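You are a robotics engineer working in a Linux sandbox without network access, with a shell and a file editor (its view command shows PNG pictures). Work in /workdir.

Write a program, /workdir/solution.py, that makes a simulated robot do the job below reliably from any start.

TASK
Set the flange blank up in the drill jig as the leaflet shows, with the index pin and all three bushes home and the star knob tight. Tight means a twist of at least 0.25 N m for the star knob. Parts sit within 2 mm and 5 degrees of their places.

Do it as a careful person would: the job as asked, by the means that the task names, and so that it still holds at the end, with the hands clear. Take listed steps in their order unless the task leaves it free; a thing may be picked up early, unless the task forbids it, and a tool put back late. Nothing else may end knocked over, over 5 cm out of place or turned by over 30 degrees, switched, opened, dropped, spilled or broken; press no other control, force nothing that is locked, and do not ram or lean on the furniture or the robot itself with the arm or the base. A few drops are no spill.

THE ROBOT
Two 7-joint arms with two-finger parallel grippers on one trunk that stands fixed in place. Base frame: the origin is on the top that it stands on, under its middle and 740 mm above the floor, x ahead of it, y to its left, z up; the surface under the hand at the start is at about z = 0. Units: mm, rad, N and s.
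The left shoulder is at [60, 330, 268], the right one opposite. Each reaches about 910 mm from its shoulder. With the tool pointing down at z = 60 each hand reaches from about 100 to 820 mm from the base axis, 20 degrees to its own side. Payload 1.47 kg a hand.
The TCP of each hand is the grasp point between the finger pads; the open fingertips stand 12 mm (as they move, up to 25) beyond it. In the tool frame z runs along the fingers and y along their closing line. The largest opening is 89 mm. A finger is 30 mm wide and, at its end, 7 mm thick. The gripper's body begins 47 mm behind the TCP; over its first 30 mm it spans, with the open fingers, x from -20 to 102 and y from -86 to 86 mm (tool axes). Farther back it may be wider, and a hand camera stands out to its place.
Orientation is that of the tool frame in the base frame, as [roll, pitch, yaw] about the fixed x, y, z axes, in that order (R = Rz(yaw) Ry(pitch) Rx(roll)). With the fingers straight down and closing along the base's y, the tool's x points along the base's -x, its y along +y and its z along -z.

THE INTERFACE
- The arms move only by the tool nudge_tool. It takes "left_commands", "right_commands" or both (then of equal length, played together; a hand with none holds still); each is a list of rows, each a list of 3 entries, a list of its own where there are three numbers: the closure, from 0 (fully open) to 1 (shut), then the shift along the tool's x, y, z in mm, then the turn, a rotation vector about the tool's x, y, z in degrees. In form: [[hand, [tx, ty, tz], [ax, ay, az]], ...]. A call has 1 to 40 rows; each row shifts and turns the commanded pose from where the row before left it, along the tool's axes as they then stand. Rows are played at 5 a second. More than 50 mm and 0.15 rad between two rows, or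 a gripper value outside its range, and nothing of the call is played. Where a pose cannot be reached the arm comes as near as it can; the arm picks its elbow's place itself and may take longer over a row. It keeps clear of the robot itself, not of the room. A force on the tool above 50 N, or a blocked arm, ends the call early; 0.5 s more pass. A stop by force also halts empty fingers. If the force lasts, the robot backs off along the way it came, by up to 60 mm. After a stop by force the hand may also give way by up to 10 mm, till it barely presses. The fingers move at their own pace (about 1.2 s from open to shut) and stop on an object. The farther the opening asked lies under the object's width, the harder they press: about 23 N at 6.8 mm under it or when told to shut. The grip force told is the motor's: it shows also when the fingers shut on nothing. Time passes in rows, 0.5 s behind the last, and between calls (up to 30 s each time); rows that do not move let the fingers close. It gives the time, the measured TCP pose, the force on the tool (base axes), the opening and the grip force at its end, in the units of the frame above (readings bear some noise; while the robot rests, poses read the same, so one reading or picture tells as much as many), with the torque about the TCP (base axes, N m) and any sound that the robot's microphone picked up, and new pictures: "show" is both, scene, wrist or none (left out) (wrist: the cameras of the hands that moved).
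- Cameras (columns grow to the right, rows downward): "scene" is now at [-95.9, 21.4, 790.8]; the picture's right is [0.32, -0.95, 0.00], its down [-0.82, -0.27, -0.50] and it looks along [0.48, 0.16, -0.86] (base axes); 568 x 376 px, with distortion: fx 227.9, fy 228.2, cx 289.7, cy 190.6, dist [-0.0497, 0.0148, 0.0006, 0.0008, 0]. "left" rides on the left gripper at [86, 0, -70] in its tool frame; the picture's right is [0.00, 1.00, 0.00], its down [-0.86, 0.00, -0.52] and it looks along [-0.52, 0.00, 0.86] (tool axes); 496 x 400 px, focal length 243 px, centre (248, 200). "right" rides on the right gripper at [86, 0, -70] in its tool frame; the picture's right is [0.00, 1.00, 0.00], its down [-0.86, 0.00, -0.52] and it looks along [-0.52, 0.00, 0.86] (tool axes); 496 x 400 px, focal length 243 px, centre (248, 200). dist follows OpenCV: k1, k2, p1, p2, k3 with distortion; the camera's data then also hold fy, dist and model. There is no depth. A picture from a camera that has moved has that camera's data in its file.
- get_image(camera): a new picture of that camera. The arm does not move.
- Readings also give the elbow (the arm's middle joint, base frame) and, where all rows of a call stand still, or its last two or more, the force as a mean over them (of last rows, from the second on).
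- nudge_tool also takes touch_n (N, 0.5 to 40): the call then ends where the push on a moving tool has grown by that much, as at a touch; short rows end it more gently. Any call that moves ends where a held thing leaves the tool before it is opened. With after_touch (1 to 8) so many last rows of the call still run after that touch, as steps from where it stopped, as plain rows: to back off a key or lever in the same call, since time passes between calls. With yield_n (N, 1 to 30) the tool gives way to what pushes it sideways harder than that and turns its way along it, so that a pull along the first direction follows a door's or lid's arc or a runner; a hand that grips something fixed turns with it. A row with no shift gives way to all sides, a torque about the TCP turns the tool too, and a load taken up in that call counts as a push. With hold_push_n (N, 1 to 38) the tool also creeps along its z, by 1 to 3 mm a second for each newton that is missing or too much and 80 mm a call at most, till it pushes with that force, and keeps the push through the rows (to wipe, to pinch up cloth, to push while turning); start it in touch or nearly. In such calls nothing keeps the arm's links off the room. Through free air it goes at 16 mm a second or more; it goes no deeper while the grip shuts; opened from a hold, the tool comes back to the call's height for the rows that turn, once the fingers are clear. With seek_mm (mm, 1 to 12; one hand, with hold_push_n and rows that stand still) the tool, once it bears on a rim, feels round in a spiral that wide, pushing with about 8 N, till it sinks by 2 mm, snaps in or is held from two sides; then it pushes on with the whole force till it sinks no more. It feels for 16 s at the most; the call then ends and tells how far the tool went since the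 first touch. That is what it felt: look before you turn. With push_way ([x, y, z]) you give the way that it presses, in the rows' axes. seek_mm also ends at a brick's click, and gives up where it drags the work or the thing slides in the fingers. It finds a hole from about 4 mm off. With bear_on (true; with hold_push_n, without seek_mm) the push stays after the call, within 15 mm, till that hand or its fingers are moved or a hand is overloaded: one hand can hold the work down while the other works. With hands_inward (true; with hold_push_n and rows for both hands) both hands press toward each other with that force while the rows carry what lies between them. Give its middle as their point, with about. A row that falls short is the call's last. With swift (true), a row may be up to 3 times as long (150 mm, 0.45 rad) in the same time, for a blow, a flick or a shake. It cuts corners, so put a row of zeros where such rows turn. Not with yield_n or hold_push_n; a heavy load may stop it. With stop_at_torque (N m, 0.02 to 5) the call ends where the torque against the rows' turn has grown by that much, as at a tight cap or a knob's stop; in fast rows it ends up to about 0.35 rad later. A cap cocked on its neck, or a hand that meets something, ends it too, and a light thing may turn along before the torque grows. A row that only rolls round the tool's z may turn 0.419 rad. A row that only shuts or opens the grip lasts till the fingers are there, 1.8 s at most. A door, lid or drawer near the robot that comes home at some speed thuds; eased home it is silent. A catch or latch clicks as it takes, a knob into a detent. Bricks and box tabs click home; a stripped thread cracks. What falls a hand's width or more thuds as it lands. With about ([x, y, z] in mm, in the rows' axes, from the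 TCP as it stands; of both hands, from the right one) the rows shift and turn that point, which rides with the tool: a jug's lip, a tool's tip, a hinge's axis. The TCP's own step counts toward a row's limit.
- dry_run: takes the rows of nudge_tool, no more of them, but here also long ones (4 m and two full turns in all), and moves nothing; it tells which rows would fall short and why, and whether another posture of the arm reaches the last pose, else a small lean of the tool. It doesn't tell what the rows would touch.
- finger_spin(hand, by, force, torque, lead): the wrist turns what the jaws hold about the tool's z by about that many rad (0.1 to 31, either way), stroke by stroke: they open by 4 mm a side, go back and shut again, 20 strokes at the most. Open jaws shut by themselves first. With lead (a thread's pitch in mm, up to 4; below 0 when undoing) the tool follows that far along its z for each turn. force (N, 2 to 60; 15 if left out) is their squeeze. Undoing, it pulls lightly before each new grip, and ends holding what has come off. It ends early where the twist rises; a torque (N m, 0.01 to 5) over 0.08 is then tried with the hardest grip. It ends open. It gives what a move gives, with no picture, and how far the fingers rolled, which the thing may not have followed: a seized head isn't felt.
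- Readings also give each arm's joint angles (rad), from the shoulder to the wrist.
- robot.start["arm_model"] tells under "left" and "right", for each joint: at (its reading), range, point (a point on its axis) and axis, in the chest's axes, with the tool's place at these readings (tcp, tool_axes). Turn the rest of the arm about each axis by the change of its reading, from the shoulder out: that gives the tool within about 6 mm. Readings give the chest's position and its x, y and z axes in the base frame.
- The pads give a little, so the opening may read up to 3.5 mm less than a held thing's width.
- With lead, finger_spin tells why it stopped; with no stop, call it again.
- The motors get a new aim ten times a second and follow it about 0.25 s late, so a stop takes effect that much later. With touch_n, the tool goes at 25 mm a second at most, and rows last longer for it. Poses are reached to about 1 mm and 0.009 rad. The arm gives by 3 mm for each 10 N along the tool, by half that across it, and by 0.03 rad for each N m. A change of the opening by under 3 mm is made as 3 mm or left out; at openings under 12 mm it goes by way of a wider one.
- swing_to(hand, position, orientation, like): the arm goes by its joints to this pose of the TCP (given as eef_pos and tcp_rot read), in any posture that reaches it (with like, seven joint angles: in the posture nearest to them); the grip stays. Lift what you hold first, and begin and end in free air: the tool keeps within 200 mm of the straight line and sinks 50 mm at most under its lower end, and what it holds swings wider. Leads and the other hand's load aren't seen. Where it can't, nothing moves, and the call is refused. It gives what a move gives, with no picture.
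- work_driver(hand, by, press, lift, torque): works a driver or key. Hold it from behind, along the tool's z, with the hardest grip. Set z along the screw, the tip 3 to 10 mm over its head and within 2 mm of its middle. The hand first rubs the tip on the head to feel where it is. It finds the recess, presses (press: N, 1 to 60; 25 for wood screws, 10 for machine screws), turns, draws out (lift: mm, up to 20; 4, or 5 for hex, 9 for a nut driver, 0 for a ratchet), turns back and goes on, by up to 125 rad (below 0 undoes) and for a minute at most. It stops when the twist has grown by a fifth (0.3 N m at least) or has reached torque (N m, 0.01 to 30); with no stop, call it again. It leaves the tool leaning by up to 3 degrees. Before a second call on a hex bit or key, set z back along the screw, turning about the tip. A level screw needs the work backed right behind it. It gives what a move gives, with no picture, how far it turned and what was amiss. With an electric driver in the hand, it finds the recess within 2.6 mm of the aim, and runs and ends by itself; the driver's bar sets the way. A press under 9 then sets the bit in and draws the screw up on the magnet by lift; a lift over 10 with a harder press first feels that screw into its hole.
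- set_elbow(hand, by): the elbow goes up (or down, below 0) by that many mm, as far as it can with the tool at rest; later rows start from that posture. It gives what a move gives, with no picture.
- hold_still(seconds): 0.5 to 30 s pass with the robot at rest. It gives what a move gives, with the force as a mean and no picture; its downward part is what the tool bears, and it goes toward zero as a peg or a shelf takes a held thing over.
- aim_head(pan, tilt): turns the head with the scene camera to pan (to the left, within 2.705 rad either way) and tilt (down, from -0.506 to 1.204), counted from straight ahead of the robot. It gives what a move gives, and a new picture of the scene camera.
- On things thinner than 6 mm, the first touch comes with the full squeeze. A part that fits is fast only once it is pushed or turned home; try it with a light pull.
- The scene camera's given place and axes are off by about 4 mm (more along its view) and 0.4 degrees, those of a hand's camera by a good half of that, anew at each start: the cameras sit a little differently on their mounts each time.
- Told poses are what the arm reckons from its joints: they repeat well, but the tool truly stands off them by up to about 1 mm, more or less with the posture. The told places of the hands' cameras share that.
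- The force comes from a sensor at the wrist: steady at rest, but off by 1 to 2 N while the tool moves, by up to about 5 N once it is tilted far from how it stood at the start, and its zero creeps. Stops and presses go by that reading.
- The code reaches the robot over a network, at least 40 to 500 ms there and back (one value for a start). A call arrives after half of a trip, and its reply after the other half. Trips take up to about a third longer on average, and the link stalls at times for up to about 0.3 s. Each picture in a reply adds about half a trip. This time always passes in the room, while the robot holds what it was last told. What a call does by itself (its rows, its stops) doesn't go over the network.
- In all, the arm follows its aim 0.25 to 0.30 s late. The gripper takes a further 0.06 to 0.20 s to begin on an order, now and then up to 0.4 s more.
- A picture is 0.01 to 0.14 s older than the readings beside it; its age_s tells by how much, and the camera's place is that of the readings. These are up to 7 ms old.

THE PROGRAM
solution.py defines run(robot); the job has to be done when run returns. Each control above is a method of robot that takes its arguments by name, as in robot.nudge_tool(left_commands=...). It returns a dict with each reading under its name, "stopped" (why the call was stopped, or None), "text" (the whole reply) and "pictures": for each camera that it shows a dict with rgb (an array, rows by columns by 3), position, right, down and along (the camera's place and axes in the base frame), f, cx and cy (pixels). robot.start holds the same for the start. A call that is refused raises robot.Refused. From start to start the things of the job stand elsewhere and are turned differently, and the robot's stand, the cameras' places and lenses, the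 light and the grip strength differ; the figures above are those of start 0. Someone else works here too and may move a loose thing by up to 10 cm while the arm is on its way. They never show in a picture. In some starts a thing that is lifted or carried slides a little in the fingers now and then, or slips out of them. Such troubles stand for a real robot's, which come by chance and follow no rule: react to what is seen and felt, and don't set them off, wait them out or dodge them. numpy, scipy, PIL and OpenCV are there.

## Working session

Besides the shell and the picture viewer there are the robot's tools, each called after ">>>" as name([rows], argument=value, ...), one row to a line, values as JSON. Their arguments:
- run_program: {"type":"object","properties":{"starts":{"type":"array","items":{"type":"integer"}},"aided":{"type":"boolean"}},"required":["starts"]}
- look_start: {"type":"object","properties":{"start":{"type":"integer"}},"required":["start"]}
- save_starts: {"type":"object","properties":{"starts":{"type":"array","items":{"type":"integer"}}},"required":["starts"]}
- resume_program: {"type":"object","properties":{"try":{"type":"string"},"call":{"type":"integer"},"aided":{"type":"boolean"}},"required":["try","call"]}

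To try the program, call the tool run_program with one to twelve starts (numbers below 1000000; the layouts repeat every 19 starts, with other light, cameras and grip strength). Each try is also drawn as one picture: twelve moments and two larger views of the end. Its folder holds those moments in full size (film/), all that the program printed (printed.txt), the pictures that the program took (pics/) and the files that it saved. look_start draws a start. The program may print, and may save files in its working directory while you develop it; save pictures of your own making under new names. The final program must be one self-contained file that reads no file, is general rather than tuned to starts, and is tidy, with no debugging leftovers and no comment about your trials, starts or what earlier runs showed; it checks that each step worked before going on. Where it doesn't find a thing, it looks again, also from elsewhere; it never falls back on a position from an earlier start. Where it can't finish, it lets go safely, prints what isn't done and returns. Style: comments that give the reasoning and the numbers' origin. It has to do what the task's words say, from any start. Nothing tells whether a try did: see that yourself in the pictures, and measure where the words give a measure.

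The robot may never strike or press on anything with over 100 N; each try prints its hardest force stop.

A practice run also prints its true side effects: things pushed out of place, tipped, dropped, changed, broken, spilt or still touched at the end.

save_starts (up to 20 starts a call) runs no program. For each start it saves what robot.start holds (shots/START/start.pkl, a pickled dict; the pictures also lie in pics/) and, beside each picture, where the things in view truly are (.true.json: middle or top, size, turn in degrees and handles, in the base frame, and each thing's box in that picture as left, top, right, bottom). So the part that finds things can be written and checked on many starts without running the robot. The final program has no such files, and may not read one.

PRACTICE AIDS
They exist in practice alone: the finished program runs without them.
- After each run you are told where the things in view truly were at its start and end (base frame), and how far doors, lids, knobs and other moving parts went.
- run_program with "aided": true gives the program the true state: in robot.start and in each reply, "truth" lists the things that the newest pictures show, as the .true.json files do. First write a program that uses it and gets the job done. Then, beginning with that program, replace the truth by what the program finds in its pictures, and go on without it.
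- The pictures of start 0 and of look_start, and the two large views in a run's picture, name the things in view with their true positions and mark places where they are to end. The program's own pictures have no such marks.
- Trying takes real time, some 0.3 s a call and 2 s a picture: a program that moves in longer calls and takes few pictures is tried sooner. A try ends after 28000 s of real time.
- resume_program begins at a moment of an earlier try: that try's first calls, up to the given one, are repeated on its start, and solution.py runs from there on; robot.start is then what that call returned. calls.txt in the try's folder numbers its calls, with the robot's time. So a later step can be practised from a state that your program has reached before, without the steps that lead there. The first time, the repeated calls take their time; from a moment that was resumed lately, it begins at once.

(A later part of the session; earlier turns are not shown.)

```bash
cd /workdir && wc -l src/*.py && cat src/1_head.py src/2_shapes.py
```

```text
   49 src/1_head.py
  219 src/2_shapes.py
  269 src/3_vision.py
  209 src/4_bench.py
  241 src/5_arm.py
  599 src/6_job.py
 1586 total
"""Sets the flange blank up in the drill jig, in the leaflet's order: blank, jig plate, index pin, three bushes,
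clamp washer, star knob.

Only the hand cameras are used. They survey the bench, calibrate themselves on the empty jig, and then follow each
part: on the bench, in the fingers and in its seat. Lengths are in mm, angles in degrees, forces in N.
"""
import functools
import itertools
import math
from collections import Counter, namedtuple

import cv2
import numpy as np
from scipy.ndimage import map_coordinates
from scipy.optimize import least_squares
from scipy.spatial.transform import Rotation

UP = np.array([0.0, 0.0, 1.0])


class Setback(Exception):
    """A step did not work; it may be tried again."""


class Slipped(Setback):
    """The part has left the fingers."""


def turn(axis, angle):
    return Rotation.from_euler(axis, angle, degrees=True).as_matrix()


def wrap(angle, period=360.0):
    return (angle + period / 2) % period - period / 2


def heading(vector):
    return math.degrees(math.atan2(vector[1], vector[0]))


def apart(a, b):
    """Distance between two points as seen from above."""
    return math.hypot(a[0] - b[0], a[1] - b[1])


def at_height(point, z):
    return np.array([point[0], point[1], z], float)


# ---------------------------------------------------------------------------------------------------------------------
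# The things. All sizes were measured on the parts. A part's frame has its origin in the middle of its foot and z along
# its axis; x points to the plate's tail, to the jig's post and to a lobe of the knob.

# Colour classes, sampled from pictures of the things: mean and spread of (log brightness, greenness, warmth), once a
# picture is scaled to the bench's green. The lid is that of the tin of paste, which must not pass for bench.
COLOURS = {'bench': ((-0.15, 0.165, -0.01), (0.35, 0.035, 0.05)), 'steel': ((0.30, 0.00, 0.00), (0.33, 0.045, 0.05)),
           'slate': ((-0.27, 0.02, -0.13), (0.20, 0.030, 0.04)), 'black': ((-1.10, 0.00, 0.00), (0.42, 0.070, 0.08)),
           'blue': ((-0.25, -0.08, -0.90), (0.50, 0.080, 0.20)), 'red': ((-0.35, -0.46, 1.05), (0.50, 0.130, 0.30)),
           'brass': ((0.00, 0.11, 0.90), (0.45, 0.060, 0.13)), 'wood': ((0.00, 0.05, 0.60), (0.35, 0.045, 0.12)),
           'lid': ((-0.30, 0.33, -0.05), (0.35, 0.050, 0.08))}
PAPER = len(COLOURS)                        # a further label, which colour alone does not give
BENCH_RGB = np.array([0.83, 1.0, 0.84])     # the bench's colour under light that makes steel neutral

# Weights of red, green and blue whose sum is larger inside an edge than outside it.
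BRIGHT, DARK = (0.33, 0.33, 0.33), (-0.33, -0.33, -0.33)
BLUISH, NOT_BLUE, DARK_BLUE = (-0.6, -0.3, 0.9), (0.6, 0.3, -0.9), (0.0, -0.4, -0.6)
REDDISH, BRASSY, NOT_GREEN = (0.9, -0.6, -0.3), (1.0, 0.0, -0.7), (0.6, -1.0, 0.4)
FAR, NEAR, ALL = -1, 1, 0       # the side of an outline, seen from the camera, on which it shows as a clean edge

Solid = namedtuple('Solid', 'discs foot top colour')    # the convex hull of discs (x, y, radius) between two heights
Edge = namedtuple('Edge', 'points outward weights side')


class Shape(namedtuple('Shape', 'solids holes edges')):
    """Holes are (radius, height of the mouth, +1 if it faces up or -1, 'hole' if it looks dark or 'mirror').

    Edges lie a few tenths of a millimetre inside the solids, since the parts are chamfered.
    """

    @property
    def body(self):
        """The widest solid."""
        return max(self.solids, key=lambda solid: max(math.hypot(x, y) + radius for x, y, radius in solid.discs))

    @property
    def height(self):
        return max(solid.top for solid in self.solids)


POST = 74.0                                             # from the stud to the index pin
BUSH_HOLES = [turn('z', angle) @ [39.0, 0, 0] for angle in (180, 60, -60)]
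CIRCLE = np.array([turn('z', angle)[:, 0] for angle in range(0, 360, 15)])


def rod(radius, foot, top, colour, x=0.0, y=0.0):
    return Solid([(x, y, radius)], foot, top, colour)


def ring(radius, z, weights, side=ALL, x=0.0, y=0.0, arc=(0, 360), lobes=0.0):
    """A round edge, with a point about every 2 mm; with lobes, the six-lobed outline of the knob."""
    count = int(np.clip(radius * math.radians(arc[1] - arc[0]) / 2, 24, 72))
    angle = np.radians(np.linspace(*arc, count, endpoint=False))
    reach = radius + lobes * np.cos(6 * angle)
    facing = angle + np.arctan(6 * lobes * np.sin(6 * angle) / reach)
    return Edge(np.c_[x + reach * np.cos(angle), y + reach * np.sin(angle), np.full(count, z)],
                np.c_[np.cos(facing), np.sin(facing), np.zeros(count)], weights, side)


def straight(start, end, z, weights, side):
    """A straight edge with the outside on its right."""
    points = np.linspace([*start, z], [*end, z], 20)
    outward = np.cross(points[-1] - points[0], UP)
    return Edge(points, np.tile(outward / np.linalg.norm(outward), (20, 1)), weights, side)


def plate_outline(z, side):
    flank = math.degrees(math.acos((54 - 13) / POST))   # where the straight flanks leave the disc and the tail
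    cos, sin = math.cos(math.radians(flank)), math.sin(math.radians(flank))
    return [ring(53.8, z, BLUISH, side, arc=(flank, 360 - flank)),
            ring(12.8, z, BLUISH, side, x=POST, arc=(-flank, flank)),
            straight((POST + 12.8 * cos, 12.8 * sin), (53.8 * cos, 53.8 * sin), z, BLUISH, side),
            straight((53.8 * cos, -53.8 * sin), (POST + 12.8 * cos, -12.8 * sin), z, BLUISH, side)]


# A hole in the plate shows its dark wall on the far side, and what lies under the plate on the near side.
PLATE_HOLES = [(7.2, 11.8, x, y) for x, y, _ in BUSH_HOLES] + [(5.2, 11.8, POST, 0), (18.1, 25.8, 0, 0)]
PLATE_TOP = plate_outline(11.6, FAR) + [ring(radius, z, weights, side, x, y) for radius, z, x, y in PLATE_HOLES
                                        for weights, side in ((DARK_BLUE, FAR), (NOT_BLUE, NEAR))]
BASE_CORNERS = np.array([(-80, -68), (108.5, -68), (108.5, 68), (-80, 68)])
BOLTS = BASE_CORNERS - 12 * np.sign(BASE_CORNERS)
SHAPES = {
    # The jig: base, table, post for the pin, spigot, stud and four bolts.
    'jig': Shape([Solid([(x, y, 8) for x, y in BASE_CORNERS - 8 * np.sign(BASE_CORNERS)], 0, 16, 'slate'),
                  rod(32, 16, 26, 'steel'), rod(12, 16, 35.5, 'steel', x=POST), rod(12, 26, 46, 'steel'),
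                  rod(5, 46, 82, 'steel'), *[rod(8.5, 16, 22, 'steel', x, y) for x, y in BOLTS]], [],
                 [ring(31.8, 25.5, BRIGHT), ring(11.8, 35.2, BRIGHT, x=POST), ring(5.3, 35.2, DARK, x=POST)]
                 + [straight(0.9 * a + 0.1 * b, 0.1 * a + 0.9 * b, 15, NOT_GREEN, FAR)
                    for a, b in zip(BASE_CORNERS, np.roll(BASE_CORNERS, -1, axis=0))]),
    'flange blank': Shape([rod(50, 0, 10, 'steel'), rod(18, 10, 30, 'steel')], [(12, 30, 1, 'mirror')],
                          [ring(49.6, 10, BRIGHT), ring(12.0, 29.7, DARK)]),
    'jig plate': Shape([Solid([(0, 0, 54), (40, 0, 31.5), (POST, 0, 13)], 0, 12, 'blue'), rod(24, 12, 26, 'blue')],
                       [(18, 26, 1, 'mirror')], PLATE_TOP + plate_outline(1.2, NEAR)),
    'index pin': Shape([rod(5, 0, 26, 'steel'), rod(9, 26, 44, 'red')], [],
                       [ring(8.4, 43.7, REDDISH, FAR), ring(8.4, 26.3, REDDISH, NEAR)]),
    'drill bush': Shape([rod(7, 0, 11, 'steel'), rod(10, 11, 23, 'steel')],
                        [(3.5, 23, 1, 'hole'), (3.2, 0, -1, 'hole')], [ring(9.7, 22.8, BRIGHT)]),
    'clamp washer': Shape([rod(23, 0, 9, 'brass')], [(5.5, 9, 1, 'mirror')],
                          [ring(22.7, 8.7, BRASSY), ring(5.4, 8.7, DARK)]),
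    'star knob': Shape([rod(11, 0, 14, 'black'), Solid([(*turn('z', 60 * i)[:2, 0] * 14.5, 6) for i in range(6)],
                                                       14, 28, 'black')], [],
                       [ring(19.2, 27.6, DARK, FAR, lobes=1.9), ring(20.1, 14.4, DARK, NEAR, lobes=1.7)]),
}
# The yaws to be told apart in the things that are not round.
YAWS = {'jig': range(0, 360, 6), 'jig plate': range(0, 360, 10), 'star knob': range(0, 60, 10)}


class Thing:
    """A shape at a place: `at` is its origin and `axes` its frame, both in the base frame."""

    def __init__(self, name, at, axes=None, edges=None):
        self.name, self.shape = name, SHAPES[name]
        self.edges = edges or self.shape.edges      # those by which it is to be measured
        self.at = np.array(at, float)
        self.axes = np.eye(3) if axes is None else axes
        self.match = 0.0        # how well the pictures agreed with it, 1 at best

    @property
    def yaw(self):
        return heading(self.axes[:, 0])

    @property
    def tilt(self):
        return math.degrees(math.acos(np.clip(self.axes[2, 2], -1, 1)))

    @property
    def lean(self):
        """The heading towards which it is tilted."""
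        return heading(self.axes[:, 2])

    @property
    def lies(self):
        return 45 < self.tilt < 135

    @property
    def middle(self):
        return self.place([0, 0, self.shape.height / 2])

    @property
    def size(self):
        """How far it reaches from its middle."""
        return np.linalg.norm(self.outline() - self.middle, axis=1).max()

    @property
    def floor(self):
        return self.outline()[:, 2].min()

    @property
    def top(self):
        return self.outline()[:, 2].max()

    @property
    def spins(self):
        """The axes about which a turn would show."""
        return [self.axes[:, 2]] if self.name in YAWS else []

    def place(self, points):
        return np.asarray(points, float) @ self.axes.T + self.at

    def moved(self, shift, spin=(0, 0, 0)):
        """A copy, shifted and turned about its origin by a rotation vector."""
        axes = Rotation.from_rotvec(spin, degrees=True).as_matrix() @ self.axes
        return Thing(self.name, self.at + shift, axes, self.edges)

    def carried(self, at, axes):
        """From the frame of a tool to the base frame."""
        return Thing(self.name, at + axes @ self.at, axes @ self.axes)

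    def relative(self, at, axes):
        """From the base frame to the frame of a tool."""
        return Thing(self.name, (self.at - at) @ axes, axes.T @ self.axes)

    def rims(self, solid):
        """Points round a solid's foot and round its top."""
        flat = np.concatenate([CIRCLE * radius + [x, y, 0] for x, y, radius in solid.discs])
        return self.place(flat + solid.foot * UP), self.place(flat + solid.top * UP)

    def outline(self):
        return np.concatenate([rim for solid in self.shape.solids for rim in self.rims(solid)])

    def hides(self, points, eye, own):
        """Which points does this upright thing hide from the eye? They may be its `own`, which lie on its walls.

        The margins of 1 to 2 mm allow for the error in its place.
        """
        start = (points - self.at) @ self.axes
        ray = (eye - self.at) @ self.axes - start
        hidden = np.zeros(len(points), bool)
        for solid in self.shape.solids:
            enter = np.maximum(solid.foot - start[:, 2], 1.0) / ray[:, 2]
            leave = (solid.top - start[:, 2]) / ray[:, 2]
            for x, y, radius in solid.discs:
                offset = start[:, :2] - [x, y]
                nearest = np.clip(-(offset * ray[:, :2]).sum(1) / ((ray[:, :2] ** 2).sum(1) + 1e-9), enter, leave)
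                gap = np.linalg.norm(offset + nearest[:, None] * ray[:, :2], axis=1)
                on_wall = (start[:, 2] > solid.foot - 0.5) & (np.linalg.norm(offset, axis=1) < radius + 2)
                hidden |= (solid.top > start[:, 2] + 1.5) & (gap < radius + 1.5) & ~(on_wall & own)
        return hidden


def fingertip(opening):
    """How far the fingertips stand beyond the TCP: they swing on 55 mm links, from 12 mm when open to 25 mm."""
    return math.sqrt(55 ** 2 - (opening / 2 - 9) ** 2) - 30.04


def finger_boxes(opening):
    """Tip, pad and linkage of both fingers, each as two opposite corners in the tool frame."""
    y, z = opening / 2, fingertip(opening)
    boxes = np.array([[[-15, y, z - 20], [15, y + 7, z]], [[-15, y, z - 45], [15, y + 13, z - 20]],
                      [[-20, y, -50], [20, y + 42, z - 40]]])
    return np.concatenate([boxes, boxes * [1, -1, 1]])


def box_points(box, spacing):
    """A lattice of points that fills a box."""
    ranges = [np.linspace(low, high, math.ceil(abs(high - low) / spacing) + 1) for low, high in zip(*box)]
    return np.stack(np.meshgrid(*ranges), -1).reshape(-1, 3)
```

```bash
cd /workdir && cat src/3_vision.py
```

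```text
# ---------------------------------------------------------------------------------------------------------------------
# Seeing

FITS = 0.4      # a fit that finds a smaller share of a thing's edges may be chance


class Grid(namedtuple('Grid', 'x y cell columns rows')):
    """A level raster: columns run along the base's x from `x`, rows along its y from `y`."""

    @classmethod
    def around(cls, point, reach, cell):
        half = math.ceil(reach / cell)
        return cls(point[0] - half * cell, point[1] - half * cell, cell, 2 * half + 1, 2 * half + 1)

    def index(self, points):
        return (np.asarray(points)[..., :2] - [self.x, self.y]) / self.cell

    def point(self, column, row):
        return np.array([self.x + column * self.cell, self.y + row * self.cell, 0.0])

    def read(self, image, points):
        index = np.clip(np.rint(self.index(points)).astype(int), 0, [self.columns - 1, self.rows - 1])
        return image[index[..., 1], index[..., 0]]


def fill_hull(image, points, value):
    cv2.fillConvexPoly(image, cv2.convexHull(np.rint(points * 16).astype(np.int32)), value, shift=4)


def disc(radius):
    return cv2.getStructuringElement(cv2.MORPH_ELLIPSE, (2 * round(radius) + 1,) * 2)


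class View:
    """A hand camera's picture. `mount` holds that camera's offset from its told place: 3 shifts, then 3 turns."""

    def __init__(self, picture, mount, tool_at, tool_axes, opening):
        self.mount, self.tool_at, self.tool_axes = mount, tool_at, tool_axes
        self.told_at = np.array(picture['position'], float)
        self.told_axes = Rotation.from_matrix(np.array([picture[k] for k in ('right', 'down', 'along')]).T).as_matrix()
        # The told centre counts from the picture's corner, array indices from the middle of the corner pixel.
        focal, cx, cy = picture['f'], picture['cx'] - 0.5, picture['cy'] - 0.5
        self.lens = np.array([[focal, 0, cx], [0, focal, cy], [0, 0, 1]])
        rgb = cv2.GaussianBlur(picture['rgb'].astype(np.float32), (0, 0), 0.6) + 1      # less grain, and no zeros

        gripper = np.zeros(rgb.shape[:2], np.uint8)
        gripper[-25:] = 1       # the gripper's body shows along the lower edge
        for box in finger_boxes(opening):
            fill_hull(gripper, self.project(box_points(box, 100) @ tool_axes.T + tool_at), 1)
        margin = 5 if mount.any() else 13       # an uncalibrated camera misplaces the fingers by up to 6 pixels
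        self.clear = cv2.dilate(gripper, np.ones((margin, margin), np.uint8)) == 0

        # Exposure and colour cast are taken from the bench: from the green pixels in front of the robot. Its green is
        # a fifth above its red and blue, so 8 % sets it apart from grey; 115 is its level in a well exposed picture.
        pixels = np.rint(self.project(box_points([[100, -420, 0], [650, 600, 0]], 8))).astype(int)
        sample = rgb[tuple(pixels[self.shows(pixels)].T[::-1])]
        green = sample[(sample[:, 1] > 1.08 * sample[:, ::2].max(1)) & (sample[:, 1] > 35)]
        bench = np.median(green, axis=0) if len(green) > 20 else BENCH_RGB * 115
        self.rgb = rgb * (BENCH_RGB / bench).astype(np.float32)
        r, g, b = cv2.split(self.rgb)
        light = (r + g + b) / 3
        traits = np.log(light), (g - (r + b) / 2) / (light + 0.1), (r - b) / (light + 0.1)
        self.labels = np.argmin([sum(((t - m) / s) ** 2 for t, m, s in zip(traits, *colour))
                                 for colour in COLOURS.values()], axis=0).astype(np.uint8)
        self.tops = np.zeros(light.shape, np.float32)       # the heights of the known things in the picture

    def camera(self, mount=None):
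        mount = self.mount if mount is None else mount
        return (self.told_at + self.told_axes @ mount[:3],
                self.told_axes @ Rotation.from_rotvec(mount[3:], degrees=True).as_matrix())

    def project(self, points, mount=None):
        eye, axes = self.camera(mount)
        rays = (points - eye) @ axes @ self.lens.T
        return rays[..., :2] / np.maximum(rays[..., 2:], 1e-6)

    def shows(self, pixels):
        """Which pixels are off the gripper and clear of the picture's border?"""
        index = np.clip(np.rint(pixels), -1, 9999).astype(int)
        inside = (index >= 4).all(-1) & (index < np.array(self.clear.shape[::-1]) - 4).all(-1)
        return inside & self.clear[index[..., 1] * inside, index[..., 0] * inside]

    def mask(self, colour):
        return (self.labels == list(COLOURS).index(colour)) & self.clear

    def allow_for(self, things, sought):
        """Notes where known things show. Those of the same colour as the sought part are left out of the picture."""
        names, expected = list(COLOURS), np.zeros_like(self.labels)
        solids = [(np.concatenate(thing.rims(solid)), solid.colour) for thing in things for solid in thing.shape.solids]
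        for points, colour in sorted(solids, key=lambda solid: solid[0][:, 2].max()):
            fill_hull(self.tops, self.project(points), float(points[:, 2].max()))
            fill_hull(expected, self.project(points), names.index(colour))
        # In shade the jig's base is as dark as the knob, but its red is a tenth weaker than its blue.
        base = (expected == names.index('slate')) & (self.rgb[..., 0] < 0.97 * self.rgb[..., 2])
        self.labels[base & self.mask('black')] = names.index('slate')
        alike = np.isin(expected, [names.index(solid.colour) for solid in SHAPES[sought].solids])
        self.clear &= cv2.dilate(alike.astype(np.uint8), disc(3)) == 0

    def warp(self, grid, z):
        """The map from the cells of a grid at height z to the pixels."""
        eye, axes = self.camera()
        return self.lens @ axes.T @ np.c_[[grid.cell, 0, 0], [0, grid.cell, 0], [grid.x, grid.y, z] - eye]

    def flatten(self, image, grid, z):
        """The image as it would look from straight above if all in it lay at height z."""
        warp = self.warp(grid, z)
        flat = cv2.warpPerspective(image.astype(np.float32), warp, (grid.columns, grid.rows),
                                   flags=cv2.INTER_LINEAR | cv2.WARP_INVERSE_MAP)
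        depth = warp[2, 0] * np.arange(grid.columns) + warp[2, 1] * np.arange(grid.rows)[:, None] + warp[2, 2]
        return flat * (depth > 0)

    def mark_paper(self, mask, grid):
        """Paper is as pale as steel, and is told from it by showing on a masked part of the bench."""
        covered = cv2.warpPerspective(mask, self.warp(grid, 0), self.clear.shape[::-1]) > 0
        self.labels[covered & self.mask('steel')] = PAPER


def trace_edges(view, thing, reach, others):
    """Looks for the thing's edges within `reach` pixels of where they should show.

    Returns the model points that were found, their pixels, the edges' normals there, and the number looked for.
    """
    edges = thing.edges
    local = np.concatenate([edge.points for edge in edges])
    outward = np.concatenate([edge.outward for edge in edges]) @ thing.axes.T
    weights = np.concatenate([[edge.weights] * len(edge.points) for edge in edges])
    side = np.concatenate([[edge.side] * len(edge.points) for edge in edges])
    points, eye = thing.place(local), view.camera()[0]
    pixels = view.project(points)
    along = view.project(points + 0.1 * np.cross(thing.axes[:, 2], outward)) - pixels
    normals = along[:, ::-1] * [-1, 1] / (np.linalg.norm(along, axis=1)[:, None] + 1e-9)
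    wanted = view.shows(pixels) & (side * (outward * (eye - points)).sum(1) >= 0)
    for blocker in [thing, *others]:
        wanted &= ~blocker.hides(points, eye, blocker is thing)
    local, pixels, normals, weights = local[wanted], pixels[wanted], normals[wanted], weights[wanted]

    steps = np.arange(-reach - 0.5, reach + 0.51, 0.25)
    probes = pixels[:, None] + normals[:, None] * steps[:, None]
    profile = sum(weights[:, c, None] * map_coordinates(view.rgb[..., c], [probes[..., 1], probes[..., 0]],
                                                        prefilter=False, mode='nearest') for c in range(3))
    drop = (profile[:, :-4] - profile[:, 4:]) * view.shows(probes[:, 2:-2])     # over one pixel
    best, each = drop.argmax(1), np.arange(len(drop))
    peak = np.clip(best, 1, drop.shape[1] - 2)
    before, top, after = drop[each, peak - 1], drop[each, peak], drop[each, peak + 1]
    found = (best == peak) & (top > 0.025) & (before > 0) & (after > 0)         # the grain is about 0.01
    offset = steps[2 + peak] + 0.125 * (before - after) / np.minimum(before - 2 * top + after, -1e-9)
    return local[found], (pixels + normals * offset[:, None])[found], normals[found], len(drop)


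def fit_edges(thing, views, shifts, spins=(), others=(), reaches=(4, 2.5, 1.5), calibrate=False):
    """Moves a copy of the thing along `shifts` and about `spins` till its edges lie on those in the pictures.

    With `calibrate`, the mount of the camera that took them is fitted as well. The copy's match is the share of the
    visible edge points that end within 0.8 pixels of an edge, in the worst view.
    """
    shifts, spins = np.reshape(shifts, (-1, 3)), np.reshape(spins, (-1, 3))
    count = len(shifts) + len(spins)

    def trial(values):
        return thing.moved(values[:len(shifts)] @ shifts, values[len(shifts):count] @ spins)

    def misses(values):
        moved, mount = trial(values), values[count:] if calibrate else None
        return [((view.project(moved.place(local), mount) - pixels) * normals).sum(1)
                for view, (local, pixels, normals, _) in zip(views, traces)]

    def cost(values):
        # Weak priors: what the pictures leave open stays put, and mounts are off by about 2 mm and 0.3 degrees.
        prior = values[count:] / [2, 2, 2, 0.3, 0.3, 0.3] * 0.25 if calibrate else []
        return np.concatenate([*misses(values), 0.05 * values[:count], np.tile(prior, 16)])

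    for reach in reaches:
        traces = [trace_edges(view, thing, reach, others) for view in views]
        start = np.r_[np.zeros(count), views[0].mount if calibrate else []]
        values = least_squares(cost, start, loss='cauchy', f_scale=max(0.4, reach / 5), max_nfev=10).x
        hits = [(np.abs(gaps) < 0.8).sum() for gaps in misses(values)]
        thing = trial(values)
        if calibrate:
            views[0].mount[:] = values[count:]
    thing.match = min(hit / max(trace[3], 12) for hit, trace in zip(hits, traces))
    return thing


def draw(thing, eye, grid, z):
    """What the thing should show to the eye, flattened as in View.flatten: a mask for each colour, and its outline.

    Polished steel looks bright where it mirrors the ceiling. Where it mirrors the bench, it gets no colour.
    """
    def flat(points):
        return grid.index(eye + (points - eye) * ((z - eye[2]) / (points[:, 2:] - eye[2])))

    def bright(normals):
        facing = normals @ ray
        return (facing < 0) & (ray[2] - 2 * facing * normals[..., 2] > 0)

    names = [None, 'mirror', 'hole', *COLOURS]
    canvas = np.zeros((grid.rows, grid.columns), np.uint8)
    ray = (thing.middle - eye) / np.linalg.norm(thing.middle - eye)
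    eye_height = (eye - thing.at) @ thing.axes[:, 2]
    for solid in sorted(thing.shape.solids, key=lambda s: -abs((s.foot + s.top) / 2 - eye_height)):
        rims = np.array([flat(rim) for rim in thing.rims(solid)])
        colour, dull = names.index(solid.colour), solid.colour != 'steel'
        fill_hull(canvas, rims.reshape(-1, 2), colour if dull else names.index('mirror'))
        if not dull and (wall := bright(CIRCLE @ thing.axes.T)).any():
            fill_hull(canvas, rims[:, wall].reshape(-1, 2), colour)
        if not solid.foot < eye_height < solid.top:
            end = int(eye_height > solid.top)
            shows = dull or bright(thing.axes[:, 2] * (2 * end - 1))
            fill_hull(canvas, rims[end], colour if shows else names.index('mirror'))
    for radius, mouth, facing, look in thing.shape.holes:
        if (eye_height - mouth) * facing > 0:
            dark = look == 'hole' and bright(thing.axes[:, 2] * facing)
            rim = thing.place(CIRCLE * radius + mouth * UP)
            fill_hull(canvas, flat(rim), names.index('hole' if dark else 'mirror'))
    masks = {names[label]: (canvas == label).astype(np.float32) for label in np.unique(canvas) if label > 1}
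    return masks, (canvas > 0).astype(np.uint8)


def match_colours(guesses, views, reach):
    """Slides guesses at one place up to `reach` mm over the pictures, and returns the one that fits best, there.

    A pixel of the expected colour counts +1 and any other -1, so the guess that explains the most wins. The thing's
    own colour in a band round it counts against it: a patch of something larger is not the thing.
    """
    first = guesses[0]
    cell = max(0.7, first.size / 30)        # some 60 cells across the thing, but none finer than a pixel
    margin = math.ceil(reach / cell)
    stencil = Grid.around(first.middle, 1.4 * first.size + 7, cell)
    area = Grid(stencil.x - margin * cell, stencil.y - margin * cell, cell, *[stencil.rows + 2 * margin] * 2)
    main, eyes = first.shape.body.colour, [view.camera()[0] for view in views]

    @functools.cache
    def evidence(view, colour, z):
        seen = view.clear & (view.mask(main) | (view.tops <= z))        # a higher thing may stand before it
        if main == 'steel':     # it would not show against paper
            seen &= view.labels != PAPER
        shown = view.flatten(seen & ~view.mask(main) if colour == 'hole' else seen & view.mask(colour), area, z)
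        if first.name == 'drill bush':      # steel between two pieces of wood is the brush's ferrule
            wood = np.argwhere(cv2.erode(view.flatten(view.mask('wood'), area, z), disc(2 / cell)) > 0.5)
            if len(wood):
                fill_hull(shown, wood[:, ::-1], 0)
        if (first.name, colour) == ('index pin', 'steel'):      # anything as pale but twice as wide is not its shank
            shown -= cv2.morphologyEx(shown, cv2.MORPH_OPEN, disc(10 / cell))
        return shown, view.flatten(seen, area, z)

    results = []
    for guess in guesses:
        z = round(guess.middle[2])
        score = np.zeros((2 * margin + 1,) * 2, np.float32)
        possible = 50 / cell ** 2       # counting 50 square millimetres more keeps a mere glimpse from matching well
        for view, eye in zip(views, eyes):
            masks, body = draw(guess, eye, stencil, z)
            blur = 1.0 + np.linalg.norm(eye - guess.at) / view.lens[0, 0]       # 1 mm and a pixel
            band = cv2.dilate(body, disc((blur + 4) / cell)) - cv2.dilate(body, disc(blur / cell))
            votes = -cv2.matchTemplate(evidence(view, main, z)[0], band.astype(np.float32), cv2.TM_CCORR)
            for colour, mask in masks.items():
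                shown, seen = evidence(view, colour, z)
                votes += cv2.matchTemplate(2 * shown - seen, mask, cv2.TM_CCORR)
                possible += (seen[margin:-margin, margin:-margin] * mask).sum()
            # An uncalibrated camera misplaces things by about 4 mm, so its votes mostly count that far round.
            score += votes if view.mount.any() else 0.2 * votes + 0.8 * cv2.dilate(votes, disc(4 / cell))
        _, best, _, (column, row) = cv2.minMaxLoc(score)
        results.append((best, best / possible, guess, np.array([column - margin, row - margin, 0]) * cell))
    _, match, guess, shift = max(results, key=lambda result: result[0])
    thing = guess.moved(shift)
    thing.match = match
    return thing
```

```bash
cd /workdir && cat src/4_bench.py src/5_arm.py
```

```text
# ---------------------------------------------------------------------------------------------------------------------
# What stands where

AREA = Grid(-40.0, -720.0, 3.0, 300, 510)       # all of the bench that the arms can reach
LEAFLET = (193.0, 420.0, 265.0)                 # depth, width and height of the folded card
MAST_RADIUS = 65.0                              # the post under the head, at the base frame's origin
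CLUTTER_HEIGHT = 75.0                           # nothing else on the bench is higher than the tin of paste, 70 mm
# A toppled part lies level on its head, or on the rims of head and foot: the pin then slopes by 9 degrees, the bush by
# 15 and the knob by 32. The pictures do not tell the small slopes from level, so the mean stands for both.
LYING_TILTS = {'index pin': [86], 'drill bush': [82], 'star knob': [58, 90]}


def rest(name, point, floor, yaw=0.0, tilt=0):
    """The part with its middle over the point, resting on a floor: upright (tilt 0), lying or upside down (180).

    A lying part's head points along yaw.
    """
    roll = 30 if 0 < tilt < 180 else 0      # a lying knob stands on two lobes
    thing = Thing(name, [0, 0, 0], turn('z', yaw) @ turn('y', tilt) @ turn('z', roll))
    return thing.moved(at_height(point - thing.middle, floor - thing.floor))


def recognise(name, point, views, reach, floor=0.0, lying=False):
    """The part near a point, in the stance whose colours suit the pictures best; it may be known to be `lying`.

    The flat parts land as they were held. The black knob looks much the same either way up; triangulate tells that.
    """
    stances = [(yaw, tilt) for yaw in range(0, 360, 20) for tilt in LYING_TILTS.get(name, [])]
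    if not lying:
        stances += [(yaw, 0) for yaw in YAWS.get(name, [0])] + [(0, 180)] * (name in ('index pin', 'drill bush'))
    part = match_colours([rest(name, point, floor, *stance) for stance in stances], views, reach)
    if part.lies:
        guesses = [rest(name, part.middle, floor, part.lean + yaw, part.tilt) for yaw in range(-12, 13, 4)]
        part = match_colours(guesses, views, 3)
    return part


def find_askew(name, point, views, reach):
    """The part near a point in whatever attitude, as when it has fallen on to other things or leans against them."""
    def turned(part, spin=(0, 0, 0), rise=0):
        moved = part.moved(0, spin)
        moved = moved.moved(part.middle - moved.middle + rise * UP)
        return moved.moved(max(-moved.floor, 0) * UP)       # not into the bench

    # It is where the views agree on a patch of its colour and size, at any height up to the top of the stud.
    part, area = Thing(name, [0, 0, 0]), Grid.around(point, reach, 2)
    patches = []
    for z in range(5, 100, 5):
        votes = sum(view.flatten(view.mask(part.shape.body.colour), area, z) for view in views)
        spots = np.subtract(*[cv2.GaussianBlur(votes, (0, 0), k * part.size / area.cell) for k in (0.4, 1.2)])
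        _, strength, _, cell = cv2.minMaxLoc(spots)
        patches.append((strength, area.point(*cell) + z * UP))
    part = part.moved(max(patches, key=lambda patch: patch[0])[1] - part.middle)
    rises = (-12, -4, 4)        # the patch is mostly its upper side
    if name == 'jig plate':
        part = match_colours([turned(part, yaw * UP, rise) for yaw in YAWS[name] for rise in rises], views, 25)
        rises = (-8, 0, 8)
    # The small parts may rest any way up, the washer also on its edge, and the two large ones only lean.
    steepest = 180 if name in LYING_TILTS else 90 if name == 'clamp washer' else 45
    tilts = [0 * UP] + [tilt * axis for tilt in range(22, steepest + 1, 22) for axis in CIRCLE[::2]]
    part = match_colours([turned(part, tilt, rise) for tilt in tilts for rise in rises], views, 0.7 * part.size)
    for step in (15, 15, 8, 8, 8, 4, 4, 4, 2, 2):       # degrees, or thirds of a millimetre
        steps = (step, -step)
        guesses = [turned(part, each * axis) for axis in [*part.axes.T[:2], *part.spins] for each in steps]
        part = match_colours([part, *guesses, *[turned(part, rise=each / 3) for each in steps]], views, 4)
    return part


def triangulate(part, views):
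    """Measures a standing part by its edges in two views. Returns None if no standing part fits them."""
    def on_its_head(point):
        thing = rest(name, point, 0, best.yaw, 180)
        thing.match = best.match
        return thing

    name, head = part.name, part.shape.body
    guess = match_colours([rest(name, part.middle, part.floor, yaw) for yaw in YAWS.get(name, [0])], views[:1], 12)
    ray = views[0].camera()[0] - guess.place(head.top * UP)
    # Along the first view's ray it may also stand higher, on another thing, or lower, on the bench or on its head.
    # A fit finds it from about 5 mm off, so the guesses are 10 mm apart.
    heights = {round(z) for z in (part.floor, part.floor + 10, part.floor + 20, 0, -head.foot)}
    fits = [fit_edges(guess.moved(ray * (z - guess.at[2]) / ray[2]), views, np.eye(3), guess.spins) for z in heights]
    best = max(fits, key=lambda fit: fit.match)
    # To stand on another thing is the rarer case, and takes more proof. On the bench it may merge with what is behind
    # it, and then half as many edges will do if its colours agree.
    needed = 1.5 * FITS if best.at[2] >= 3 else FITS / 2 if match_colours([best], views, 1).match > 0.7 else FITS
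    if best.match < needed:
        return None
    if name == 'star knob':     # upside down it shows its hole, less than half as bright as the rest
        grid = Grid.around(best.at, 12, 1)
        light = views[-1].flatten(views[-1].rgb.sum(2), grid, head.top)
        hole = np.argwhere(light < 0.5 * np.median(light))
        if len(hole) > 25:      # square millimetres, of 70
            return on_its_head(grid.point(*hole.mean(0)[::-1]))
    if best.at[2] < -5:     # it seems sunk into the bench by the length of its shank when it stands on its head
        return on_its_head(best.at) if abs(best.at[2] + head.foot) < 4 else None
    if best.at[2] < 3:      # the bench's height is known better than the pictures tell it
        settled = fit_edges(best.moved(-best.at[2] * UP), views, np.eye(3)[:2], best.spins)
        best.at, best.axes = settled.at, settled.axes
    return best


def leaflet_heights(bare, paper):
    """Finds the leaflet by its foot, a straight edge of paper with bench before and beside it. Returns its heights."""
    depth, width, height = LEAFLET
    cell = 2 * AREA.cell
    pad = round(260 / cell)
    images = [cv2.copyMakeBorder(image[::2, ::2].astype(np.float32), *[pad] * 4, cv2.BORDER_CONSTANT)
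              for image in (bare, paper)]
    lattice = np.stack(np.meshgrid(*[np.arange(-pad, pad + 1) * cell] * 2), -1)

    def strip(points, yaw, behind, aside):
        u, v = np.moveaxis(points @ turn('z', yaw)[:2, :2], -1, 0)
        return (behind[0] < u) & (u < behind[1]) & (aside[0] <= abs(v)) & (abs(v) < aside[1]), u

    results = []
    for yaw in range(-46, 47, 2):       # it stands so that it can be read from the robot's side
        card, before, beside = (strip(lattice, yaw, *limits)[0].astype(np.float32) for limits in (
            ((0, 40), (0, width / 2)), ((-20, 0), (0, width / 2)), ((0, 60), (width / 2, width / 2 + 20))))
        weights = before / before.sum() + beside / beside.sum() - 2 * card / card.sum(), card / card.sum()
        _, score, _, (column, row) = cv2.minMaxLoc(
            sum(cv2.matchTemplate(image, weight, cv2.TM_CCORR) for image, weight in zip(images, weights)))
        results.append((score, yaw, AREA.point(2 * column, 2 * row)))
    _, yaw, foot = max(results, key=lambda result: result[0])
    cells = np.stack(np.meshgrid(np.arange(AREA.columns), np.arange(AREA.rows)), -1) * AREA.cell + [AREA.x, AREA.y]
    # The card rises from its foot to a ridge. All is given a margin, and most of all the back, which cannot be seen.
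    inside, behind = strip(cells - foot[:2], yaw, (-4, depth + 60), (0, width / 2 + 6))
    return inside * np.minimum(20 + behind * height / (depth / 2), height + 10).astype(np.float32)


def footprint(thing, margin=0.0):
    """The heights of a thing over AREA, widened by a margin."""
    height = np.zeros((AREA.rows, AREA.columns), np.float32)
    for points in sorted((np.concatenate(thing.rims(solid)) for solid in thing.shape.solids),
                         key=lambda points: points[:, 2].max()):
        fill_hull(height, AREA.index(points), float(points[:, 2].max()))
    return cv2.dilate(height, disc(margin / AREA.cell))


class Bench:
    """What a set of pictures from above tells about the bench."""

    def __init__(self, views, feet):
        self.views = views
        # Wherever a picture shows bare bench, the whole ray to it runs through free air.
        green = [cv2.erode(view.mask('bench').astype(np.uint8), disc(1)) for view in views]
        self.clutter = np.full((AREA.rows, AREA.columns), CLUTTER_HEIGHT, np.float32)
        for z in (60, 45, 30, 15, 0):
            self.clutter[np.max([view.flatten(mask, AREA, z) for view, mask in zip(views, green)], axis=0) > 0.5] = z
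        self.bare = self.clutter == 0
        self.leaflet = leaflet_heights(self.bare, self.share('steel', 0))
        # The bush block and the brush are wooden and at most 22 mm high; closing the mask takes in the brush's ferrule.
        wood = cv2.morphologyEx((self.share('wood', 16) > 0.5).astype(np.uint8), cv2.MORPH_OPEN, disc(1))
        self.wood = cv2.morphologyEx(wood, cv2.MORPH_CLOSE, disc(16)) > 0
        near_wood = cv2.dilate(self.wood.astype(np.uint8), disc(3)) > 0
        self.clutter[near_wood] = np.minimum(self.clutter[near_wood], 22)
        self.clutter[self.leaflet > 0] = 0
        self.walls = self.leaflet.copy()        # all that is too tall to carry a part over
        fill_hull(self.walls, AREA.index(CIRCLE * MAST_RADIUS), LEAFLET[2])
        # No part is looked for on the leaflet, which has pictures of them all, on the arms' round white feet, or
        # behind the robot, where the bench ends.
        self.barred = cv2.dilate((self.leaflet > 0).astype(np.uint8), disc(2))
        self.barred[:, :round(-AREA.x / AREA.cell)] = 1
        for foot in feet:
            fill_hull(self.barred, AREA.index(at_height(foot, 0) + CIRCLE * 70), 1)
        for view in views:
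            view.mark_paper(self.barred, AREA)

    def forget(self, things):
        """Takes things whose shapes are known off the map of clutter, with the shadows that they cast on it."""
        for thing in things:
            self.clutter[footprint(thing, 12) > 0] = 0
        self.clutter[self.wood] = np.maximum(self.clutter[self.wood], 22)

    def share(self, colour, z):
        """For each cell, the share of the pictures that show this colour there at height z."""
        seen = sum(view.flatten(view.clear, AREA, z) for view in self.views)
        return sum(view.flatten(view.mask(colour), AREA, z) for view in self.views) / np.maximum(seen, 1)

    def search(self, name, known=()):
        """Places that may hold this part, the likeliest first. The `known` things are not taken for it."""
        body = SHAPES[name].body
        radius = max(math.hypot(x, y) + r for x, y, r in body.discs) if name != 'jig plate' else body.discs[0][2]
        # A lying part is lower than a standing one, so both heights are tried.
        share = np.maximum(*[self.share(body.colour, z) for z in (body.top - 2, min(body.top, radius))])
        spots = np.subtract(*[cv2.GaussianBlur(share, (0, 0), k * radius / AREA.cell) for k in (0.6, 1.4)])
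        taken = sum(footprint(thing) for thing in known) + np.zeros_like(spots) > 0
        spots[taken | (self.barred > 0)] = 0
        found = []
        # A standing part makes a spot of about 0.4, a lying or half hidden one less. The strongest spots are tried,
        # till there are twice as many as the job has of that part.
        for _ in range(25):
            _, strength, _, (column, row) = cv2.minMaxLoc(spots)
            if strength < 0.06 or len(found) == (6 if name == 'drill bush' else 2):
                break
            cv2.circle(spots, (column, row), round(1.6 * radius / AREA.cell), 0, -1)
            point = AREA.point(column, row)
            # A part has bench all round it, but for its neighbours; the floor and the room have not.
            if AREA.read(self.bare | taken | self.wood, point + CIRCLE * (1.2 * radius + 15)).mean() < 0.65:
                continue
            near = sorted((view for view in self.views if view.shows(view.project(point + body.top * UP))),
                          key=lambda view: np.linalg.norm(view.camera()[0] - point))[:3]
            thing = recognise(name, point, near, 0.4 * radius + 8)
            thing.match -= 0.5 * AREA.read(self.wood, thing.middle)     # steel amid wood is likelier the ferrule
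            if not AREA.read(self.barred, thing.middle) and all(apart(thing.middle, t.middle) > radius for t in found):
                found.append(thing)
        return sorted(found, key=lambda thing: -thing.match)


# ---------------------------------------------------------------------------------------------------------------------
# Moving

WIDEST = 89     # the gripper's largest opening


class Pose(namedtuple('Pose', 'at yaw pitch', defaults=[0.0])):
    """A pose of the TCP. At yaw 0 and pitch 0 the fingers point down and the hand's camera is on the robot's side.

    A negative pitch leans the hand over towards yaw, so that the camera comes on top.
    """

    @property
    def axes(self):
        return Rotation.from_euler('yz', [180 - self.pitch, self.yaw], degrees=True).as_matrix()

    def shifted(self, shift):
        return self._replace(at=self.at + shift)

    def raised(self, z):
        return self._replace(at=at_height(self.at, max(z, self.at[2])))

    def is_near(self, other):
        """Would a grip in the other pose be much the same grip?"""
        return apart(self.at, other.at) < 8 and math.hypot(wrap(self.yaw - other.yaw), self.pitch - other.pitch) < 10


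def pose_with(point, in_tool, yaw, pitch=0.0):
    """The pose that brings a point of the tool's frame to a point of the base frame."""
    pose = Pose(np.array(point, float), yaw, pitch)
    return pose.shifted(-pose.axes @ in_tool)


@functools.cache
def hand_points(opening):
    """Points that fill the fingers, the gripper's body, the camera and the wrist, in the tool frame."""
    body = [[[-20, -60, -77], [20, 60, -47]], [[20, -45, -110], [104, 45, -47]], [[-50, -55, -260], [55, 55, -77]]]
    return np.concatenate([box_points(box, 8) for box in finger_boxes(opening)] + [box_points(box, 22) for box in body])


class Obstacles:
    """Distances to all that a map of heights holds, the bench itself excepted; they are negative inside a thing."""
    # The heights that are told apart: just over the tops of the parts, of the jig's layers and of the tin.
    TOPS = np.array([10, 17, 24, 31, 37, 48, 62, 76, 110, 145, 180, 215, 250, 280], np.float32)

    def __init__(self, heights):
        def depth(mask):
            return AREA.cell * cv2.distanceTransform(mask.astype(np.uint8), cv2.DIST_L2, 3).clip(0, 999)

        self.gaps = np.stack([depth(heights <= z) - depth(heights > z) for z in (0, *self.TOPS[:-1])], -1)

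    def clearance(self, pose, points):
        points = (points @ pose.axes.T + pose.at).astype(np.float32)
        beside, above = AREA.read(self.gaps, points), points[:, 2:] - self.TOPS
        return float(np.where(above > 0, np.hypot(np.maximum(beside, 0), above), beside).min())


class Arm:
    """One arm with its gripper and camera."""

    def __init__(self, robot, side):
        self.robot, self.side, self.reply = robot, side, robot.start
        self.sense = 1 if side == 'left' else -1
        self.foot = np.array(robot.start['arm_model'][side]['point'][0], float)
        self.mount = np.zeros(6)
        self.jig_at = None      # the two arms' told poses differ by up to 2 mm, so each has its own place for the jig
        self.closure = 0.0
        self.held = None        # the part in the fingers, in the tool frame
        self.release = 0        # the pitch at which it can be put down
        self.take_stock()

    def do(self, control, **options):
        """Calls a control. Returns why it stopped early, or an empty string."""
        self.reply = getattr(self.robot, control)(**options)
        stopped = self.reply['stopped'] or ''
        if self.held and ('left the tool' in stopped or self.opening < 4):      # no part is thinner than 9 mm
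            lost, self.held = self.held, None
            self.take_stock()
            raise Slipped(f'the {lost.name} slipped out of the fingers')
        return stopped

    @property
    def at(self):
        return np.array(self.reply[self.side + '_eef_pos'], float)

    @property
    def axes(self):
        return Rotation.from_euler('xyz', self.reply[self.side + '_tcp_rot']).as_matrix()

    @property
    def opening(self):
        return self.reply[self.side + '_grip_width']

    @property
    def parking(self):
        """Out to its own side, clear of the other arm, and higher than all on the bench."""
        return self.facing([280, 620 * self.sense, 320], 30)

    @property
    def parked(self):
        return apart(self.aim.at, self.parking.at) < 30

    def take_stock(self):
        """Rows are relative, so counting on from the measured pose makes up for the error that is left."""
        self.aim_axes = self.axes
        self.aim = Pose(self.at, heading(self.axes[:, 1]) - 90, math.degrees(math.atan2(*-self.axes[2, [0, 2]])))

    def effort(self, point):
        """Ranks the arms for going to a place: the nearer one, but within 450 mm of both the one that is out."""
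        return max(apart(point, self.foot), 450) + 60 * self.parked

    def twist(self, pose):
        """The yaw as the last joint feels it: it can turn from 0 to 360, counted from the line out of the foot."""
        return self.sense * (pose.yaw - heading(pose.at - self.foot)) % 360

    def may_reach(self, pose):
        """A quick test that the joints have some play left.

        The wrist is 247 mm behind the TCP. At 200 mm from the foot the elbow is fully folded, and at 725 stretched.
        """
        return 212 < apart(pose.at - 247 * pose.axes[:, 2], self.foot) < 725 and 25 < self.twist(pose) < 335

    def facing(self, point, twist, pitch=0.0):
        """The pose at a point with a given twist."""
        return Pose(np.array(point, float), heading(np.subtract(point, self.foot)) + self.sense * twist, pitch)

    def between(self, start, end, share):
        return self.facing(start.at + share * (end.at - start.at),
                           self.twist(start) + share * (self.twist(end) - self.twist(start)),
                           start.pitch + share * (end.pitch - start.pitch))

    def steps(self, path, step):
        """The poses along a path, each within a row's limits of the last: 50 mm and 8.6 degrees, or 24 of pure roll."""
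        poses = []
        for start, end in zip([self.aim, *path], path):
            length = np.linalg.norm(end.at - start.at)
            probes = [self.between(start, end, share) for share in np.linspace(0, 1, 11)]
            angle = 10 * max(math.hypot(wrap(b.yaw - a.yaw), b.pitch - a.pitch) for a, b in zip(probes, probes[1:]))
            rolls = length == 0 and start.pitch == end.pitch == 0 and bool(poses)
            count = math.ceil(max(length / step, angle / (22.5 if rolls else 7.5)))
            poses += [self.between(start, end, (i + 1) / count) for i in range(count)]
        return poses

    def rows(self, poses):
        frames = [(self.aim.at, self.aim_axes)] + [(pose.at, pose.axes) for pose in poses]
        return [[self.closure, ((next_at - at) @ axes).tolist(),
                 Rotation.from_matrix(axes.T @ next_axes).as_rotvec(degrees=True).tolist()]
                for (at, axes), (next_at, next_axes) in zip(frames, frames[1:])]

    def reaches(self, path):
        """Asks the robot whether it could follow a path."""
        poses = self.steps(path, 48)
        thinned = poses[::-math.ceil(len(poses) / 30)][::-1]        # a dry run takes 40 rows, which may be long
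        return 'would fall short' not in self.robot.dry_run(**{self.side + '_commands': self.rows(thinned)})['text']

    def play(self, rows, **options):
        for first in range(0, len(rows), 40):
            stopped = self.do('nudge_tool', **{self.side + '_commands': rows[first:first + 40]}, **options)
            if stopped:
                return stopped
        return ''

    def still(self, count):
        return [[self.closure, [0, 0, 0], [0, 0, 0]]] * count

    def go(self, *path, step=48.0, settle=False):
        """Follows a path through free air."""
        stopped = self.play(self.rows(self.steps(path, step)) + self.still(2 * settle))
        self.aim, self.aim_axes = path[-1], path[-1].axes
        # A hand that follows its rows ends within a few millimetres; more than 12, or 5 degrees, means a joint's limit.
        astray = np.linalg.norm(self.at - self.aim.at) > 12 or np.abs(self.axes - self.aim_axes).max() > 0.08
        if stopped or astray or settle:
            self.take_stock()
        if stopped or astray:
            raise Setback(f'the {self.side} hand did not arrive: {stopped or "out of reach"}')

    def hover(self, part, pose):
        """Goes above a pose, with the fingertips at least 17 mm clear of a part."""
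        self.go(pose.raised(part.top + 42), step=30)

    def unfold(self, pose):
        """Goes to a pose with the elbow straight above the arm's line, which leaves all joints the most play."""
        like = [-self.sense * math.radians(heading(pose.at - self.foot)), -0.3, 0, 2.05, 0, 1.3,
                math.radians(self.twist(pose) - 180)]
        self.do('swing_to', hand=self.side, position=pose.at.tolist(), like=like,
                orientation=Rotation.from_matrix(pose.axes).as_euler('xyz').tolist())
        self.take_stock()

    def raise_elbow(self):
        """Left to itself, the elbow wanders round and down from its 560 mm, till a joint is at its limit."""
        if self.reply[self.side + '_elbow'][2] < 460:
            self.do('set_elbow', hand=self.side, by=300)
            self.take_stock()

    def feel(self, pose, force, step=4.0):
        """Goes slowly to a pose. Tells whether it touched something on the way."""
        stopped = self.play(self.rows(self.steps([pose], step)), touch_n=force)
        self.take_stock()
        return bool(stopped)

    def push(self, force, seconds, path=(), **options):
        """Pushes straight down with a steady force, along a path if one is given."""
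        self.play(self.rows(self.steps(path, 48)) + self.still(round(5 * seconds)),
                  hold_push_n=force, push_way=(-UP @ self.aim_axes).tolist(), **options)
        self.take_stock()

    def grip(self, opening):
        self.closure = max(1 - opening / WIDEST, 0.0)
        self.play(self.still(1))

    def let_go(self):
        """Opens the fingers, by 8 mm a side if they are shut, and lifts them clear."""
        self.held = None
        self.grip(self.opening + 16 * (self.closure == 1))
        self.take_stock()
        self.go(self.aim.shifted(45 * UP), step=23)

    def look(self):
        self.play(self.still(1), show='wrist')
        self.take_stock()
        return View(self.reply['pictures'][self.side], self.mount, self.at, self.axes, self.opening)

    def check_grip(self, view):
        """Measures where the part now sits in the fingers. Only a wide part's size tells how far away it is."""
        part = self.held.carried(view.tool_at, view.tool_axes)
        ray = part.place(part.shape.body.top * UP) - view.camera()[0]
        ray, across = ray / np.linalg.norm(ray), view.tool_axes[:, 1]
        shifts = [np.cross(ray, across), across] + [ray] * (part.name not in LYING_TILTS)
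        # It may have slid along the pads. Of fits that are as good, the one nearest to where it was gripped is taken.
        fits = [fit_edges(part.moved(slide * shifts[0]), [view], shifts, part.spins) for slide in (0, -3, 3, -6, 6)]
        best = max(fits, key=lambda fit: fit.match - 0.03 * np.linalg.norm(fit.at - part.at))
        if best.match > FITS:
            self.held = best.relative(view.tool_at, view.tool_axes)

    def fitting(self, seat, yaw):
        """The pose in which the held part is in its seat. The plate leaves no choice of yaw."""
        if seat.name == 'jig plate':
            yaw = seat.yaw - heading(Pose(UP, 0).axes @ self.held.axes[:, 0])
        return pose_with(seat.at, self.held.at, yaw)
```

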